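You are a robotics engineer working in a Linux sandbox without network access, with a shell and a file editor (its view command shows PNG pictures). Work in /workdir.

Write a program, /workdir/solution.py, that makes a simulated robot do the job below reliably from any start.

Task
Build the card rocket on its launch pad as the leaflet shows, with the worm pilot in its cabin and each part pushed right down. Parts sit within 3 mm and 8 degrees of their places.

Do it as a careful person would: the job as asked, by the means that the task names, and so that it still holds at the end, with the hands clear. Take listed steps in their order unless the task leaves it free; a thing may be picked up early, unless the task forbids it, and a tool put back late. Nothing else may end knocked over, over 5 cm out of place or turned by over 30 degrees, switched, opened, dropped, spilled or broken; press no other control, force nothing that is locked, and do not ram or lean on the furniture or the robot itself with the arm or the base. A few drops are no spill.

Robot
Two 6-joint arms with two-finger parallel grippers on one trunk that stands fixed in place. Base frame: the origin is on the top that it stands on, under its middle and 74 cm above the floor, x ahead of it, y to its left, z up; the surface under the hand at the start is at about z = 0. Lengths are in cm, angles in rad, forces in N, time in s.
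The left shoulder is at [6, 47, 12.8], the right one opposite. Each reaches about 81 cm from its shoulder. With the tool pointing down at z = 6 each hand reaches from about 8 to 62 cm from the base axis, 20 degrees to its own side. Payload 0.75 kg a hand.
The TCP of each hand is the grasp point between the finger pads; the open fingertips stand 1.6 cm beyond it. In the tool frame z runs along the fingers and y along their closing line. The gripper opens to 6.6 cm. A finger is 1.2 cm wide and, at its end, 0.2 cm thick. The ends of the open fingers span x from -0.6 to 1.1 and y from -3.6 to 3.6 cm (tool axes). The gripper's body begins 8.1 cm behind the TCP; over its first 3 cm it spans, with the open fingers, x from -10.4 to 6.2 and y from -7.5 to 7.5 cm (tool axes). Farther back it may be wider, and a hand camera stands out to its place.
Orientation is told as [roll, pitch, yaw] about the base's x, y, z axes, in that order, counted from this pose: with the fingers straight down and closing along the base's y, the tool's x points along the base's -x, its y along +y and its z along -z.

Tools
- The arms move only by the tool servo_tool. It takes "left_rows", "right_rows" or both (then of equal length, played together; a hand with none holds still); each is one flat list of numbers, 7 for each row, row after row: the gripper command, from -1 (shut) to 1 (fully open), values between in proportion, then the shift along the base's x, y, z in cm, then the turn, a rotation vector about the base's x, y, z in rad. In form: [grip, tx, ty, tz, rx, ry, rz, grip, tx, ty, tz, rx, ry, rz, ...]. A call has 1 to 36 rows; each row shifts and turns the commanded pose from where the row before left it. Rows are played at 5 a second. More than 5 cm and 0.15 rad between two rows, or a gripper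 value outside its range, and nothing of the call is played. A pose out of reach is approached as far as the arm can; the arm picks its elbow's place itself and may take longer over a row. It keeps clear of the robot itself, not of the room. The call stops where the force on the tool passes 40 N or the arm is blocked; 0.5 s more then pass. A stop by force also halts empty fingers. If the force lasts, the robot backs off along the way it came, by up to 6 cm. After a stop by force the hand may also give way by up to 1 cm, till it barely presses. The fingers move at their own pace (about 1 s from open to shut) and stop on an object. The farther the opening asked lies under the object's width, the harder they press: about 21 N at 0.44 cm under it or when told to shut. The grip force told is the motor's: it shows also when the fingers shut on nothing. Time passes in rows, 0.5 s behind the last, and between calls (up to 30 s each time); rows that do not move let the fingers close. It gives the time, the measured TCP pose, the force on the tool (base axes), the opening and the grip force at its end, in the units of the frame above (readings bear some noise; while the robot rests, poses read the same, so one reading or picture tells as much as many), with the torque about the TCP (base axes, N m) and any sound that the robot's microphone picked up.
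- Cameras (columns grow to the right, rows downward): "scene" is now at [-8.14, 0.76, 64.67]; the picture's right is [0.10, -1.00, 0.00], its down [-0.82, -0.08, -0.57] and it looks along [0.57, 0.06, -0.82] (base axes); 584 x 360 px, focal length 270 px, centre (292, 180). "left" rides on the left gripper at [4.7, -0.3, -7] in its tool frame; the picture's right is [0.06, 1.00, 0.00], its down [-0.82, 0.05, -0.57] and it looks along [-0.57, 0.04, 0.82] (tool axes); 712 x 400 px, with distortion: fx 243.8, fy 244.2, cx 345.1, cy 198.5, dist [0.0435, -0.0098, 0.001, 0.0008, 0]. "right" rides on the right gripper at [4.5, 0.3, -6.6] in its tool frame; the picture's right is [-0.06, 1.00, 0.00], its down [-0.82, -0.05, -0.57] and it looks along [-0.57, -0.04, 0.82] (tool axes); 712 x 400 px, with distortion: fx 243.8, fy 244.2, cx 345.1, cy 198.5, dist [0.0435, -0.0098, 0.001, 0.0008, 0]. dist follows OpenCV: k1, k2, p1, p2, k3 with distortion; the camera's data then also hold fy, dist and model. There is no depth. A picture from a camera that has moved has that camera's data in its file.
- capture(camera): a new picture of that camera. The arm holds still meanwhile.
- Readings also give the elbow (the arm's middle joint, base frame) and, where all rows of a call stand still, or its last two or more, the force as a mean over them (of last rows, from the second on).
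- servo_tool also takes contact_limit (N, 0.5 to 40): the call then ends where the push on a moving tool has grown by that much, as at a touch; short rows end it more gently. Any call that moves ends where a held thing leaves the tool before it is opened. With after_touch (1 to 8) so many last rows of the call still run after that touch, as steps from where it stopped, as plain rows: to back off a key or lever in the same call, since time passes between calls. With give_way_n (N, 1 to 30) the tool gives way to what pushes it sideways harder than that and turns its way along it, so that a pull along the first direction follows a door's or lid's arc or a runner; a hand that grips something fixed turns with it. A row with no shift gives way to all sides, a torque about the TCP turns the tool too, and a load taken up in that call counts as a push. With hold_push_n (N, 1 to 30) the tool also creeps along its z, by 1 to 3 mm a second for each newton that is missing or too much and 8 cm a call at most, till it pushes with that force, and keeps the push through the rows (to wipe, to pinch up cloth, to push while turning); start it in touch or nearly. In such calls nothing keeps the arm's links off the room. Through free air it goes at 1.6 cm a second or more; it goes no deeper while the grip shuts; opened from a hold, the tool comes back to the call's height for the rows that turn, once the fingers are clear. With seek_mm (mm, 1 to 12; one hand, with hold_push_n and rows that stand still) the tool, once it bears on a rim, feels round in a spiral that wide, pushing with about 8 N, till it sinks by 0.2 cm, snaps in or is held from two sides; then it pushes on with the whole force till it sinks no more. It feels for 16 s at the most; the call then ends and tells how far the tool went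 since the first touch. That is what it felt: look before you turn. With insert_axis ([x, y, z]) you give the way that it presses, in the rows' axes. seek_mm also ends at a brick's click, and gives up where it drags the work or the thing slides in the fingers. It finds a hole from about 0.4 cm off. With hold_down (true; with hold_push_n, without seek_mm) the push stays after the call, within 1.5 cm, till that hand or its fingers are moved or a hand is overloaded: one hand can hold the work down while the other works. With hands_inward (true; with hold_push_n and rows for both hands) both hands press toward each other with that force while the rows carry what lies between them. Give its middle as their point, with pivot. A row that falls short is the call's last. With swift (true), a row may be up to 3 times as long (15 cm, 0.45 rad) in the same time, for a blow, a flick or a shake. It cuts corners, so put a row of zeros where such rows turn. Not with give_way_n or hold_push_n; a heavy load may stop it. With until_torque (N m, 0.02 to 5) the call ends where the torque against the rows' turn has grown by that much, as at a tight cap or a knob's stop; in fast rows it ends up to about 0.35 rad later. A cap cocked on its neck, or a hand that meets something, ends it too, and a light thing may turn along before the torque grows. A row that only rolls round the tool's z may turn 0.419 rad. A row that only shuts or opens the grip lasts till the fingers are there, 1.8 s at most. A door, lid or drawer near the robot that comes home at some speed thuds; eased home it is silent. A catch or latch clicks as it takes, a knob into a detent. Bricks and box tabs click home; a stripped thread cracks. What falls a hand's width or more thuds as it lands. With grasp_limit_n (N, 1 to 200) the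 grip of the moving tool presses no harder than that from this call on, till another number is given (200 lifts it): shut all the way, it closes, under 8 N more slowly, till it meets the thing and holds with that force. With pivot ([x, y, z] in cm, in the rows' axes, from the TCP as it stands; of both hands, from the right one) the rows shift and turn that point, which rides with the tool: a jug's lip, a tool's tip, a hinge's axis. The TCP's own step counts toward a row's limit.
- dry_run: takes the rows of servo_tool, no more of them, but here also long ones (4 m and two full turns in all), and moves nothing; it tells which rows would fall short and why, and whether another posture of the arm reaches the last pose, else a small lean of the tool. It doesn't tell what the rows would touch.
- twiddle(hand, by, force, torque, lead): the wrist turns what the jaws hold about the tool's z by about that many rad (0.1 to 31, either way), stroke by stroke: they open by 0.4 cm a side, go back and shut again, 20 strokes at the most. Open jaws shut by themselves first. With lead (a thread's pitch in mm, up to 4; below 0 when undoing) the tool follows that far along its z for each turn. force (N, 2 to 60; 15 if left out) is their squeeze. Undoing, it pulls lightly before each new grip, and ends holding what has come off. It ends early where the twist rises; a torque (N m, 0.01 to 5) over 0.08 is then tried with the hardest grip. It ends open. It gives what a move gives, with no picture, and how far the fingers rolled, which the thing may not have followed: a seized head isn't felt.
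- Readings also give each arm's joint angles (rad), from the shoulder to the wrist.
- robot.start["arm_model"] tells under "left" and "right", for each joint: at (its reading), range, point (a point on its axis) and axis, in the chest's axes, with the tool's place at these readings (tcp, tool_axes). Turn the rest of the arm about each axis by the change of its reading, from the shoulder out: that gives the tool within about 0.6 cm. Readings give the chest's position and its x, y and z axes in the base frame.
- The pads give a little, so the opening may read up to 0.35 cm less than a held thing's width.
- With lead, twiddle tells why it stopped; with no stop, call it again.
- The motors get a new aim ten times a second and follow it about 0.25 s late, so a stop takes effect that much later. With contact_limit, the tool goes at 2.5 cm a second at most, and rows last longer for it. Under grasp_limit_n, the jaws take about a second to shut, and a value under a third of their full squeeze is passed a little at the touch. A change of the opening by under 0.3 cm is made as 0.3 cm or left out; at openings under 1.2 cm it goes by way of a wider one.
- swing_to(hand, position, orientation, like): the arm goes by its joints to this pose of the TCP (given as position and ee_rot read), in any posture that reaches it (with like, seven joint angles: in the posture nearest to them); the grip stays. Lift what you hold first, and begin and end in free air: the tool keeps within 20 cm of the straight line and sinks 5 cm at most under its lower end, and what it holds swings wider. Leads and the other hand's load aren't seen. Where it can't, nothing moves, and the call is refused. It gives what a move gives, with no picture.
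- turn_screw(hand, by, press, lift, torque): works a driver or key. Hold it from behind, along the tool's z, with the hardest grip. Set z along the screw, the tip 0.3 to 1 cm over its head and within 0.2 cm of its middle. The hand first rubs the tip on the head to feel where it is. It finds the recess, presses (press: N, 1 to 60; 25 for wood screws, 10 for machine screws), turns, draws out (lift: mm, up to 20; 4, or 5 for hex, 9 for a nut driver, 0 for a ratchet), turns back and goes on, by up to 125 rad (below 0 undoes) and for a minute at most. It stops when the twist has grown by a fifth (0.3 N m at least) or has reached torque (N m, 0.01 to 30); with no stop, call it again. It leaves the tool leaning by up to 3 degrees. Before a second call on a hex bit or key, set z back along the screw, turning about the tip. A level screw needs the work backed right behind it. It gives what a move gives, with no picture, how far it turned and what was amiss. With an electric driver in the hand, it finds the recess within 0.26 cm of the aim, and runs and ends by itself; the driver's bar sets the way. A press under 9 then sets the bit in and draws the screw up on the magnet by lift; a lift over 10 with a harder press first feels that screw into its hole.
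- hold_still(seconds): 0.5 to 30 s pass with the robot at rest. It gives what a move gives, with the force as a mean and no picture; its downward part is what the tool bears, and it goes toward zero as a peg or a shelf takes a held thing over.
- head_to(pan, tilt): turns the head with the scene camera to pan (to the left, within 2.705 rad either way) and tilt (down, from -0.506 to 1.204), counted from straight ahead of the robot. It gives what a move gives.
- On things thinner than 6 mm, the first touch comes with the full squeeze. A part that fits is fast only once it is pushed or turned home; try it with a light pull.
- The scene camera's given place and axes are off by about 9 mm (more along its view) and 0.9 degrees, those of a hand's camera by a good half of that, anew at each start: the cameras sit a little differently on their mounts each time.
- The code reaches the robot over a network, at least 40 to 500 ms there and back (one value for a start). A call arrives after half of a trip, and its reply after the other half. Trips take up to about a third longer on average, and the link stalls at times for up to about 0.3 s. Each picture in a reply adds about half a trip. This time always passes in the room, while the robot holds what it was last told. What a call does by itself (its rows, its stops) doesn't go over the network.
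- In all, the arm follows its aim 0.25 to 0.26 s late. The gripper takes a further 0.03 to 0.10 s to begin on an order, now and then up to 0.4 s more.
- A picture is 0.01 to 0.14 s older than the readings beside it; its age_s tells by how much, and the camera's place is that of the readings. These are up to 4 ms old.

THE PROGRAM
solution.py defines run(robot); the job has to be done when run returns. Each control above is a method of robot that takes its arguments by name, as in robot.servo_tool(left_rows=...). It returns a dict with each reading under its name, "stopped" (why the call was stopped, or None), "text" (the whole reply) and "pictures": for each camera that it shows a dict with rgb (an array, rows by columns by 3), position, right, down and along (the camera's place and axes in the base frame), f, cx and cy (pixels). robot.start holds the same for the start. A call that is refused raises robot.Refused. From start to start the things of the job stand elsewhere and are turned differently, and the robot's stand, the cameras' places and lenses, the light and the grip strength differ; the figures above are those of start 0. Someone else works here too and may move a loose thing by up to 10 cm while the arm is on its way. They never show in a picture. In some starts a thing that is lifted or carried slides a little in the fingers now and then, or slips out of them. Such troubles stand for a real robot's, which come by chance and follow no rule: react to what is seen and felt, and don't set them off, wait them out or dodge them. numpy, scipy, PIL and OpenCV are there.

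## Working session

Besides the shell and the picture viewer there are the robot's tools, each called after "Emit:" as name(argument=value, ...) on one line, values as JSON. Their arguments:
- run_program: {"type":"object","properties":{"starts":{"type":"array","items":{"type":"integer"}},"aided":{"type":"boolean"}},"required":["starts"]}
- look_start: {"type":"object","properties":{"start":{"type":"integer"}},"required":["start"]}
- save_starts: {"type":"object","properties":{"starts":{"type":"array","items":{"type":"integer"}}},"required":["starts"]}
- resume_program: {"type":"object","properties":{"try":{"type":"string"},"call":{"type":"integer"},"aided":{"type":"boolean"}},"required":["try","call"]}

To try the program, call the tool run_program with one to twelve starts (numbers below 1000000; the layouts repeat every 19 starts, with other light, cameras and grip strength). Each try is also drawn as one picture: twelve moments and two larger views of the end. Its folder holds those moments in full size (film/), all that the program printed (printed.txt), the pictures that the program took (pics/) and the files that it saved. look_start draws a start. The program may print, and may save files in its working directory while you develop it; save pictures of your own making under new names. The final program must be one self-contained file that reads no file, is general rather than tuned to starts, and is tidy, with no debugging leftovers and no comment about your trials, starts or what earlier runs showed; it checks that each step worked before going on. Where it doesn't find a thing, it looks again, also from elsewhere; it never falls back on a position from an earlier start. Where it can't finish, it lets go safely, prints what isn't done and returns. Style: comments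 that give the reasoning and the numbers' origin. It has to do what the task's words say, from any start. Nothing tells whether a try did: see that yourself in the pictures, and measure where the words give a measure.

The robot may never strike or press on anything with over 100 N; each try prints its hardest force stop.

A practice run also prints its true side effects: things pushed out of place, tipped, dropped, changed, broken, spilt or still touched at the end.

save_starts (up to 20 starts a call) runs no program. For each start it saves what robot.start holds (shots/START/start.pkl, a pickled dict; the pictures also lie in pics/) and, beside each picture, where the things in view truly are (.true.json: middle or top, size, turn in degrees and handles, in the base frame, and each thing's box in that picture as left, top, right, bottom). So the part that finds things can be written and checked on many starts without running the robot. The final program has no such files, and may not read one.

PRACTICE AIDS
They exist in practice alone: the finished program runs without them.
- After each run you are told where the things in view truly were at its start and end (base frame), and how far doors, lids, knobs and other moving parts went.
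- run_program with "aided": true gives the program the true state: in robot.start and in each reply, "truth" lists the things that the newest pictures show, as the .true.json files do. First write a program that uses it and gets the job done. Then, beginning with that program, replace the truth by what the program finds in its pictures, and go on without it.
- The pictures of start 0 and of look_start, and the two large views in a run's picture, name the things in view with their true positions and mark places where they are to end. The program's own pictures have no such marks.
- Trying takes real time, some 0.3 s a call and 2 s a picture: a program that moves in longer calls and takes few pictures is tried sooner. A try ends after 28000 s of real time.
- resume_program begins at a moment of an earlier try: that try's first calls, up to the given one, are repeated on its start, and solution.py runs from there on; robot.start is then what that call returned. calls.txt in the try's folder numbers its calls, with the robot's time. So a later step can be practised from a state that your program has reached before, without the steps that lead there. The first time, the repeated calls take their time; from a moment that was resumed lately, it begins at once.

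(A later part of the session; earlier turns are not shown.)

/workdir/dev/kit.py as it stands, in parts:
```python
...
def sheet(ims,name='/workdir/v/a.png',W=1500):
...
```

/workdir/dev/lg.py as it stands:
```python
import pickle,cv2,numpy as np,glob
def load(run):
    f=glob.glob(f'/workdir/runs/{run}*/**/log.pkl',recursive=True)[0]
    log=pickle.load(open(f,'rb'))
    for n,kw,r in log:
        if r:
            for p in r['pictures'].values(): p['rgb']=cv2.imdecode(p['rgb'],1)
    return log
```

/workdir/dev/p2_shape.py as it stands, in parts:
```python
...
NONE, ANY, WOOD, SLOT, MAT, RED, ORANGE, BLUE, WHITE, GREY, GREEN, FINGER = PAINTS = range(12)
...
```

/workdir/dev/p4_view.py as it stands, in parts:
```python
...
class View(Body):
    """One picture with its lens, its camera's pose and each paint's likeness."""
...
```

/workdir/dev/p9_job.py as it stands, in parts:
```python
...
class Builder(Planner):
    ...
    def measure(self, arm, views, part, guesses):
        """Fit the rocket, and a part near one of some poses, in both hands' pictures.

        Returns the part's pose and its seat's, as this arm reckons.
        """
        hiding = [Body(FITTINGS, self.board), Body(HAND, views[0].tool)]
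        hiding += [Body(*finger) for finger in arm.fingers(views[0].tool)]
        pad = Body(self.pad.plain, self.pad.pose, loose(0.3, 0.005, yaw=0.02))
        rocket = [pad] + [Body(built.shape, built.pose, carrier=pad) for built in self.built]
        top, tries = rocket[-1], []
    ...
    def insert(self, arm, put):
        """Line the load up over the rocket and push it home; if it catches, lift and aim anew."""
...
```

```bash
cd /workdir; grep -E "placed|TROUBLE|Error|plan nose|inspect nose|took" runs/021_start37/out.txt runs/021_start29/out.txt -h | cut -c1-170; python3 - <<'EOF'
import sys; sys.path.insert(0,'dev')
from lg import load
for r in ('021_start37','021_start23'):
    log=load(r); n=0
    for i,(name,kw,rep) in enumerate(log):
        if 'out of reach' in rep.get('text','') and n<2:
            n+=1; print(r,i,name,len(kw['right_rows'])//7,rep['text'][:900],log[i-1][2].get('right_joint angles'))
EOF
```

```text
[51] took [-0.059  0.062  0.256] 0.22
[87] placed red fin card [ 0.019 -0.039 -0.1  ] 0.547 -0.094 [([0.0, 0.1, 0.0], 0.0, 0), ([-13.5, -8.0, -1.8], 0.0, 0)]
[104] took [0.039 0.078 0.107] 0.2
[153] placed orange fin card [ 0.06  -0.093  0.08 ] 2.167 -1.4 [([0.0, 0.0, 0.0], 0.0, 0), ([0.1, 0.0, 0.0], -90.0, 1)]
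[171] took [ 0.128 -0.141  0.406] 4.59
[213] placed slit tube [ 0.041 -0.019 -0.003] 0.169 -0.507 [([0.0, 0.1, 0.0], 90.0, 0)]
[231] took [-0.01  -0.012  0.021] 5.04
[257] placed cabin deck [-0.001 -0.053 -0.023] 0.496 0.0 [([0.0, 0.0, -0.05], 233.0, 0)]
[274] took [0.12  0.049 0.06 ] 1.99
[308] placed worm pilot [-0.034 -0.07  -0.065] 0.675 2.884 [([0.0, 0.0, 0.0], 2.0, 0)]
[331] took [-0.126 -0.018  0.335] 4.54
[368] placed cabin tube [0.137 0.039 0.095] 2.102 -0.474 [([-0.1, 0.2, 0.1], 180.0, 2)]
[385] placed cabin tube [ 0.037 -0.035  0.005] 0.38 -0.606 [([-0.1, 0.1, -0.0], 180.0, 0)]
[391] inspect nose cone 0.985 [ 21.419 -32.417   2.157] 108.163
[394] inspect nose cone 0.977 [ 21.382 -32.318   2.196] 108.324
[394] plan nose cone right 1.842 take [-0.046  0.776 -0.629] put [ 0.696  0.479 -0.534] [0.437 0.308 0.845] at [33.608 -2.563 18.168] 1.0 1512 12
[396] TROUBLE the right arm stopped: out of reach
[403] inspect nose cone 0.992 [ 21.411 -32.416   2.14 ] 108.163
[406] inspect nose cone 0.992 [ 21.336 -32.36    2.173] 108.359
[406] plan nose cone right 2.056 take [-0.044  0.777 -0.628] put [ 0.026  0.841 -0.54 ] [0.006 0.54  0.841] at [33.608 -2.563 18.168] 1.0 1512 12
[408] TROUBLE the right arm stopped: out of reach
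[415] inspect nose cone 1.0 [ 21.438 -32.377   2.141] 108.036
[418] inspect nose cone 1.0 [ 21.316 -32.32    2.176] 108.207
[418] plan nose cone right 2.189 take [-0.045  0.775 -0.631] put [ 0.026  0.841 -0.54 ] [-0.007 -0.54  -0.841] at [33.608 -2.563 18.168] 1.0 1512 12
[420] TROUBLE the right arm stopped: out of reach
[427] inspect nose cone 0.985 [ 21.453 -32.406   2.137] 108.173
[430] inspect nose cone 0.985 [ 21.352 -32.35    2.219] 108.308
[430] plan nose cone right 2.247 take [-0.045  0.776 -0.629] put [ 0.026  0.841 -0.54 ] [0.006 0.54  0.841] at [33.608 -2.563 18.168] 1.0 1512 12
[432] TROUBLE the right arm stopped: out of reach
[439] inspect nose cone 0.985 [ 21.435 -32.417   2.141] 108.287
[442] inspect nose cone 0.992 [ 21.325 -32.316   2.176] 108.394
[442] plan nose cone right 2.417 take [-0.045  0.777 -0.628] put [ 0.696  0.48  -0.534] [-0.436 -0.308 -0.845] at [33.608 -2.563 18.168] 1.0 1512 12
[444] TROUBLE the right arm stopped: out of reach
[451] inspect nose cone 0.992 [ 21.426 -32.411   2.152] 108.146
[454] inspect nose cone 0.992 [ 21.321 -32.327   2.206] 108.34
[454] plan nose cone right 2.445 take [-0.045  0.776 -0.629] put [ 0.696  0.48  -0.534] [0.437 0.308 0.845] at [33.608 -2.563 18.168] 1.0 1512 12
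[456] TROUBLE the right arm stopped: out of reach
[463] inspect nose cone 0.985 [ 21.426 -32.399   2.151] 108.202
[466] inspect nose cone 0.985 [ 21.322 -32.332   2.176] 108.335
[466] plan nose cone right 2.612 take [-0.046  0.776 -0.629] put [ 0.027  0.841 -0.54 ] [-0.007 -0.54  -0.841] at [33.608 -2.563 18.168] 1.0 1512 12
[468] TROUBLE the right arm stopped: out of reach
[475] inspect nose cone 1.0 [ 21.432 -32.366   2.166] 108.143
[478] inspect nose cone 1.0 [ 21.343 -32.328   2.18 ] 108.307
[478] plan nose cone right 2.64 take [-0.044  0.776 -0.629] put [ 0.696  0.48  -0.534] [0.436 0.308 0.845] at [33.608 -2.563 18.168] 1.0 1512 12
[480] TROUBLE the right arm stopped: out of reach
[50] took [ 0.005 -0.029  0.112] 0.2
[75] placed red fin card [ 0.077  0.041 -0.032] 0.231 -0.091 [([0.0, 0.1, 0.0], 0.0, 0), ([-13.5, -8.1, -1.8], 0.0, 0)]
[92] took [0.078 0.084 0.063] 0.17
[139] placed orange fin card [-0.051  0.037 -0.006] 1.747 0.138 [([0.0, -0.1, 0.0], 0.0, 0), ([0.0, -0.1, 0.0], 270.0, 1)]
[155] took [ 0.059 -0.026  0.139] 4.58
[204] placed slit tube [ 0.036  0.059 -0.006] 0.065 -0.313 [([-0.1, 0.1, 0.0], 180.0, 0)]
[221] took [ 0.095 -0.046  0.13 ] 5.1
[256] placed cabin deck [ 0.019  0.106 -0.01 ] 0.258 0.0 [([0.0, 0.1, -0.05], -42.0, 0)]
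[272] took [-0.078  0.122  0.12 ] 2.0
[329] placed worm pilot [ 0.13  -0.106 -0.086] 1.55 3.305 [([-0.1, 0.3, 0.0], 5.0, 0)]
[345] took [-0.013  0.014  0.035] 4.53
[378] placed cabin tube [0.093 0.092 0.021] 0.786 -0.367 [([-0.1, 0.2, -0.0], -1.0, 1)]
[384] inspect nose cone 1.0 [  2.755 -16.612   2.154] 107.883
[386] inspect nose cone 0.992 [  2.817 -16.567   2.091] 108.504
[386] plan nose cone right 1.927 take [ 0.771  0.111 -0.626] put [ 0.72   0.436 -0.54 ] [0.464 0.277 0.841] at [28.517 -2.079 18.239] 1.0 1512 12
[398] took [-0.07   0.052  0.04 ] 4.6
[440] placed nose cone [ 0.086  0.056 -0.04 ] 0.096 0.0 [([0.0, 0.2, 0.0], 86.0, 0)]
021_start37 395 servo_tool 9 time: 588.9
left_position: [27.71, 33.67, 25.4]
left_ee_rot: [0.014, -0.115, -0.545]
left_wrist_force: [2.2, -0.8, 0.0]
left_torque: [-0.05, -0.06, 0.04]
left_opening: 6.58
left_gripper_force: 0.0
left_joint angles: [0.564, -0.417, 0.0, 1.901, -0.016, 1.543, 0.019]
left_elbow: [0.29, 50.59, 42.6]
right_position: [20.32, -36.67, 7.04]
right_ee_rot: [0.133, -0.71, 1.523]
right_wrist_force: [0.1, 0.0, 3.7]
right_torque: [-0.11, -0.07, 0.0]
right_opening: 6.61
right_gripper_force: 0.0
right_joint angles: [-0.162, -0.358, 0.0, 2.7, 0.742, 1.185, -2.164]
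right_elbow: [1.21, -46.2, 43.01]
right hand out of reach, approached as far as the arm can: row 8 (row 8: the arm would meet the robot's body; short by 0.2 cm and 0.07 rad)
right joints allow a turn about the tool's z of: [1.571, 0.0]
chest position: [0.0, 0.0, 12.81]
chest axes: [[1.0, 0.0, 0.0], [0.0, 1.0, 0.0], [0.0, 0.0, 1.0]]
head pan, t [0.194, -0.651, 0.0, 2.62, 0.433, 1.068, -1.358]
021_start37 407 servo_tool 9 time: 623.8
left_position: [27.67, 33.69, 25.51]
left_ee_rot: [0.014, -0.118, -0.545]
left_wrist_force: [0.6, -0.7, 1.0]
left_torque: [0.01, -0.02, 0.02]
left_opening: 6.58
left_gripper_force: 0.1
left_joint angles: [0.564, -0.421, 0.0, 1.901, -0.016, 1.545, 0.019]
left_elbow: [0.2, 50.7, 42.58]
right_position: [20.44, -36.83, 7.03]
right_ee_rot: [0.129, -0.709, 1.529]
right_wrist_force: [0.0, 1.8, 2.7]
right_torque: [-0.19, -0.11, -0.08]
right_opening: 6.61
right_gripper_force: 0.0
right_joint angles: [-0.171, -0.353, 0.0, 2.697, 0.737, 1.185, -2.171]
right_elbow: [1.31, -46.18, 42.98]
right hand out of reach, approached as far as the arm can: row 8 (row 8: the arm would meet the robot's body; short by 0.2 cm and 0.07 rad)
right joints allow a turn about the tool's z of: [1.571, 0.0]
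chest position: [0.0, 0.0, 12.81]
chest axes: [[1.0, 0.0, 0.0], [0.0, 1.0, 0.0], [0.0, 0.0, 1.0]]
head p [0.199, -0.667, 0.0, 2.625, 0.436, 1.079, -1.354]
021_start23 499 servo_tool 36 time: 692.2
left_position: [28.47, 32.53, 23.94]
left_ee_rot: [0.005, -0.124, -0.581]
left_wrist_force: [-2.1, 0.3, -2.6]
left_torque: [-0.06, -0.05, -0.05]
left_opening: 6.6
left_gripper_force: 0.1
left_joint angles: [0.574, -0.386, 0.0, 1.925, -0.005, 1.478, -0.007]
left_elbow: [1.21, 50.1, 42.81]
right_position: [14.36, -41.56, 22.36]
right_ee_rot: [-0.237, -0.483, 1.033]
right_wrist_force: [-4.2, 1.9, -6.8]
right_torque: [0.09, 0.18, 0.11]
right_opening: 3.17
right_gripper_force: 0.0
right_joint angles: [-0.279, -1.3, 0.0, 2.423, 0.387, 1.635, -1.154]
right_elbow: [-20.28, -39.51, 26.59]
right hand out of reach, approached as far as the arm can: row 9 (row 9: the arm can't take that pose from this posture; short by 0.6 cm and 0.017 rad)
right joints allow a turn about the tool's z of: [5.061, -4.363]
chest position: [0.01, 0.01, 12.79]
chest axes: [[1.0, 0.0, 0.0], [0.0, 1.0, 0.0], [ [-0.372, -1.358, 0.0, 2.653, 0.543, 1.805, -1.553]
021_start23 578 servo_tool 17 time: 840.5
left_position: [28.39, 32.55, 23.85]
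left_ee_rot: [0.005, -0.12, -0.579]
left_wrist_force: [-2.7, 1.6, -3.1]
left_torque: [-0.09, -0.17, 0.03]
left_opening: 6.6
left_gripper_force: 0.1
left_joint angles: [0.576, -0.384, 0.0, 1.927, -0.005, 1.48, -0.003]
left_elbow: [1.19, 50.1, 42.82]
right_position: [10.77, -38.29, 16.28]
right_ee_rot: [-0.06, -0.516, 1.319]
right_wrist_force: [3.1, -1.0, 3.7]
right_torque: [-0.12, -0.1, -0.15]
right_opening: 6.6
right_gripper_force: 0.0
right_joint angles: [-0.417, -1.328, 0.0, 2.634, 0.538, 1.822, -1.581]
right_elbow: [-19.31, -35.79, 25.8]
right hand out of reach, approached as far as the arm can: row 17 (row 17: the arm would meet the robot's body; short by 0.5 cm and 0.035 rad)
right joints allow a turn about the tool's z of: [1.222, 0.0]
chest position: [0.01, 0.01, 12.79]
chest axes: [[1.0, 0.0, 0.0], [0.0, 1.0, 0.0], [0.0, 0.0, 1.0]] [0.595, -0.361, 0.0, 1.913, -0.052, 1.478, -0.045]
```

```bash
cd /workdir; awk -F'[][]' '($2>=389 && $2<=479)' runs/021_start27/out.txt | grep -E "off|spin|settled|hand|placed" | cut -c1-230; echo; awk -F'[][]' '($2>=666 && $2<=783)' runs/021_start27/out.txt | grep -E "off|settled|hand|placed|push" | cut -c1-130
```

```text
[391] in hand 0.6 [-0.019  0.036  0.062 -0.011 -0.014 -0.001] 1.98
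[393] in hand 0.77 [-0.085 -0.009  0.045  0.001  0.003  0.011] 1.98
[397] spin worm pilot 10.882 [6, 4, 2, -2, -3, 0, -2, -4, -7, -10, -11, -13, -13, -14, -15, -17, -19, -19, -17, -15, -13, -13, -13, -11, -10, -7, -6, -5, -5, -5, -4, -5, -5, -5, -5, -5, -4, 0, -2, -2, -2, 0]
[397] off [ 0.181  0.138 -2.768] [ 0.056 -0.007  0.01 ]
[404] settled [ 0.004  0.016 -0.057] [ 0.004 -0.001  0.004]
[406] spin worm pilot 12.308 [7, 3, 1, -2, -2, 0, -3, -5, -8, -10, -11, -13, -13, -14, -15, -18, -20, -18, -17, -15, -13, -13, -13, -11, -9, -7, -6, -5, -5, -6, -4, -5, -6, -5, -5, -5, -2, -1, -1, -1, -1, 2]
[406] off [-0.006  0.008 -2.376] [ 0.009 -0.001 -0.042]
[417] settled [-0.017 -0.031  0.349] [-0.011  0.003  0.002]
[419] spin worm pilot 12.511 [7, 3, 1, -3, -2, -1, -4, -6, -9, -10, -13, -14, -13, -15, -16, -19, -20, -19, -16, -14, -13, -14, -13, -10, -9, -6, -6, -6, -5, -6, -5, -5, -5, -5, -6, -5, -2, -2, -2, -2, 0, 3]
[419] off [-0.02  -0.021 -1.264] [-0.017  0.002 -0.036]
[421] settled [-0.031 -0.007 -0.086] [ 0.001  0.013 -0.001]
[423] spin worm pilot 12.224 [5, 2, 0, -3, 1, -1, -3, -6, -9, -11, -14, -13, -13, -14, -16, -19, -20, -18, -15, -14, -13, -14, -12, -10, -8, -6, -6, -5, -5, -5, -5, -5, -6, -5, -6, -5, -1, -2, -1, -2, -1, 7]
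[423] off [-0.049  0.008 -1.609] [0.005 0.012 0.114]
[425] settled [-0.014 -0.013  0.13 ] [-0.    -0.012  0.002]
[427] spin worm pilot 13.711 [8, 5, 3, -2, -1, 2, -1, -3, -7, -9, -11, -14, -13, -14, -15, -17, -20, -20, -17, -15, -14, -13, -14, -11, -10, -7, -6, -6, -5, -5, -5, -5, -5, -5, -4, -5, -4, 1, 0, -1, -3, -1]
[427] off [-0.018 -0.027 -1.435] [-0.001 -0.01  -0.041]
[431] settled [ 0.009  0.005 -0.023] [0.001 0.005 0.   ]
[433] spin worm pilot 12.353 [7, 4, 1, -3, -2, 0, -2, -5, -8, -10, -12, -14, -13, -14, -15, -18, -20, -19, -16, -15, -13, -13, -14, -11, -9, -7, -6, -5, -5, -6, -5, -5, -6, -5, -5, -5, -4, 0, -1, -1, -3, 1]
[433] off [ 0.019  0.002 -1.591] [ 0.001  0.008 -0.004]
[443] spin worm pilot 10.491 [4, 0, -2, -2, 1, -1, -3, -5, -8, -10, -10, -13, -13, -15, -16, -17, -19, -18, -17, -16, -15, -13, -12, -10, -9, -7, -6, -6, -6, -6, -6, -5, -5, -6, -6, -6, -3, -3, -3, -4, -1, 4]
[443] off [ 0.278 -0.206 -0.219] [-0.098 -0.097  0.112]
[446] spin worm pilot 10.166 [1, 5, 4, 0, -3, -2, -3, -3, -5, -8, -10, -12, -14, -13, -14, -15, -18, -20, -20, -16, -14, -13, -13, -13, -11, -9, -6, -6, -5, -6, -5, -5, -5, -5, -6, -5, -4, -1, -1, -1, -1, -1]
[446] off [-0.082 -0.09  -2.018] [-0.034  0.015 -0.059]
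[449] settled [-0.004 -0.03  -0.049] [0.005 0.001 0.003]
[451] spin worm pilot 10.621 [5, 3, -3, -2, -1, -3, -4, -6, -9, -10, -13, -13, -13, -15, -17, -19, -19, -18, -15, -14, -12, -14, -12, -10, -8, -6, -5, -6, -6, -5, -5, -5, -6, -5, -5, -4, 0, -2, -1, -2, -1, 5]
[451] off [-0.01   0.041 -1.65 ] [ 0.026  0.001 -0.038]
[452] settled [-0.036  0.022 -0.067] [ 0.002 -0.002  0.001]
[454] spin worm pilot 11.777 [5, 2, -2, -3, 0, -2, -5, -7, -9, -11, -13, -13, -14, -15, -18, -19, -19, -17, -15, -14, -13, -14, -12, -10, -8, -6, -5, -6, -6, -5, -5, -6, -6, -5, -5, -2, -1, -1, -1, -2, -1, 6]
[454] off [-0.009  0.014 -1.637] [-0.003 -0.006  0.096]
[465] settled [ 0.069 -0.031  0.443] [ 0.002 -0.002 -0.006]
[467] spin worm pilot 13.847 [9, 6, 3, -3, -2, 2, -1, -5, -7, -10, -12, -13, -12, -14, -15, -18, -19, -19, -17, -15, -13, -13, -14, -11, -10, -7, -6, -5, -5, -5, -5, -5, -5, -5, -5, -5, -3, 0, -1, -1, -3, 1]
[467] off [ 0.054 -0.045 -1.025] [ 0.011  0.006 -0.012]
[475] spin worm pilot 11.626 [6, 4, 2, -1, -2, -2, -4, -5, -8, -11, -12, -13, -13, -14, -15, -18, -19, -19, -17, -15, -13, -13, -13, -11, -9, -7, -6, -6, -4, -6, -5, -5, -5, -4, -6, -5, -3, 0, 0, -2, -3, 1]
[475] off [-0.001  0.064  0.11 ] [ 0.004  0.001 -0.023]
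[479] spin worm pilot 9.705 [3, 4, 5, 5, 0, 0, 0, 2, 2, -3, -6, -8, -8, -9, -10, -11, -12, -12, -10, -9, -9, -6, -8, -5, -4, -5, -2, -4, -3, -4, -2, -6, -7, -7, -7, -6, -4, -1, -2, -2, -2, 1]
[479] placed worm pilot [ 0.04  -0.316 -0.068] 0.906 19.631 [([0.1, 0.1, 0.0], 3.0, 0)]

[668] in hand 0.58 [-0.309  0.029  0.492 -0.006  0.013 -0.032] 1.98
[670] in hand 0.643 [ 0.066 -0.011 -0.185 -0.017 -0.001 -0.006] 1.98
[674] off [-0.205  0.256 -3.595] [ 0.003  0.005 -0.075]
[679] settled [-0.009  0.     0.007] [ 0.001 -0.009 -0.004]
[681] off [-0.026  0.015 -2.3  ] [ 0.023 -0.011 -0.008]
[687] settled [0.058 0.004 0.578] [-0.01   0.003 -0.001]
[689] off [ 0.081  0.061 -0.948] [ 0.058 -0.019 -0.148]
[693] settled [ 0.053 -0.01   0.312] [-0.003 -0.008  0.008]
[695] off [-0.018 -0.047 -1.295] [-0.064  0.013  0.075]
[698] settled [-0.034 -0.003  0.142] [-0.005 -0.001 -0.002]
[700] off [ 0.009  0.013 -1.338] [ 0.05  -0.033 -0.14 ]
[704] settled [ 0.027 -0.04   0.487] [-0.    -0.003  0.002]
[706] off [ 0.013 -0.002 -1.003] [-0.054  0.016  0.068]
[717] settled [-0.125  0.021 -0.145] [ 0.006  0.002 -0.002]
[719] off [-0.115  0.011 -1.782] [0.008 0.007 0.06 ]
[723] settled [0.042 0.019 0.202] [ 0.001  0.008 -0.003]
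[725] off [ 0.043  0.015 -1.365] [ 0.041 -0.013 -0.145]
[728] settled [ 0.025  0.035 -0.012] [-0.001 -0.006  0.003]
[730] off [ 0.011  0.063 -1.545] [-0.012  0.005  0.047]
[732] settled [-0.035  0.02  -0.051] [ 0.003  0.001 -0.003]
[734] off [-0.012  0.032 -1.614] [ 0.037 -0.025 -0.139]
[739] settled [0.015 0.014 0.532] [0.002 0.    0.008]
[741] off [-0.016  0.025 -0.958] [-0.062  0.038  0.201]
[742] settled [ 0.007 -0.005  0.053] [-0.009 -0.001  0.003]
[744] off [ 0.04   0.021 -1.546] [ 0.053 -0.031 -0.143]
[748] settled [ 0.043 -0.014  0.465] [-0.    -0.     0.004]
[750] off [ 0.021  0.    -1.022] [-0.042  0.017  0.061]
[759] settled [-0.007  0.051  0.077] [ 0.002 -0.001 -0.003]
[761] off [ 0.008  0.005 -1.541] [0.009 0.    0.04 ]
[768] settled [0.031 0.029 0.398] [ 0.003  0.005 -0.003]
[770] off [ 0.057  0.079 -1.027] [ 0.007 -0.01   0.068]
[776] settled [-0.019 -0.035  0.001] [ 0.006  0.011 -0.001]
[778] off [-0.055 -0.147 -1.684] [-0.045  0.041  0.175]
[783] settled [-0.048 -0.002  0.11 ] [ 0.004 -0.004 -0.004]
```

```bash
cd /workdir/dev; cat > t60.py <<'EOF'
from kit import *
log=load('021_start27'); ims=[]
for c in map(int,sys.argv[1:]):
    for i in (c-2,c-1):
        n,kw,r=log[i]; p=list(r['pictures'].values())[0]; v=View(p)
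        m=(v.likeness[GREEN]>0.7).astype(np.uint8); k,l,st,ce=cv2.connectedComponentsWithStats(m); j=1+st[1:,4].argmax(); x,y=ce[j].astype(int)
        im=np.ascontiguousarray(v.rgb[max(y-55,0):y+55,max(x-45,0):x+45,::-1][::-1,::-1]).astype(np.uint8); im=cv2.resize(im,None,fx=4,fy=4,interpolation=cv2.INTER_CUBIC); cv2.putText(im,'%d %s'%(i,kw),(2,12),0,.4,(0,255,255)); ims.append(im)
sheet(ims)
EOF
python3 t60.py 423 479 689 695 741 538
```

```text
(no output)
```

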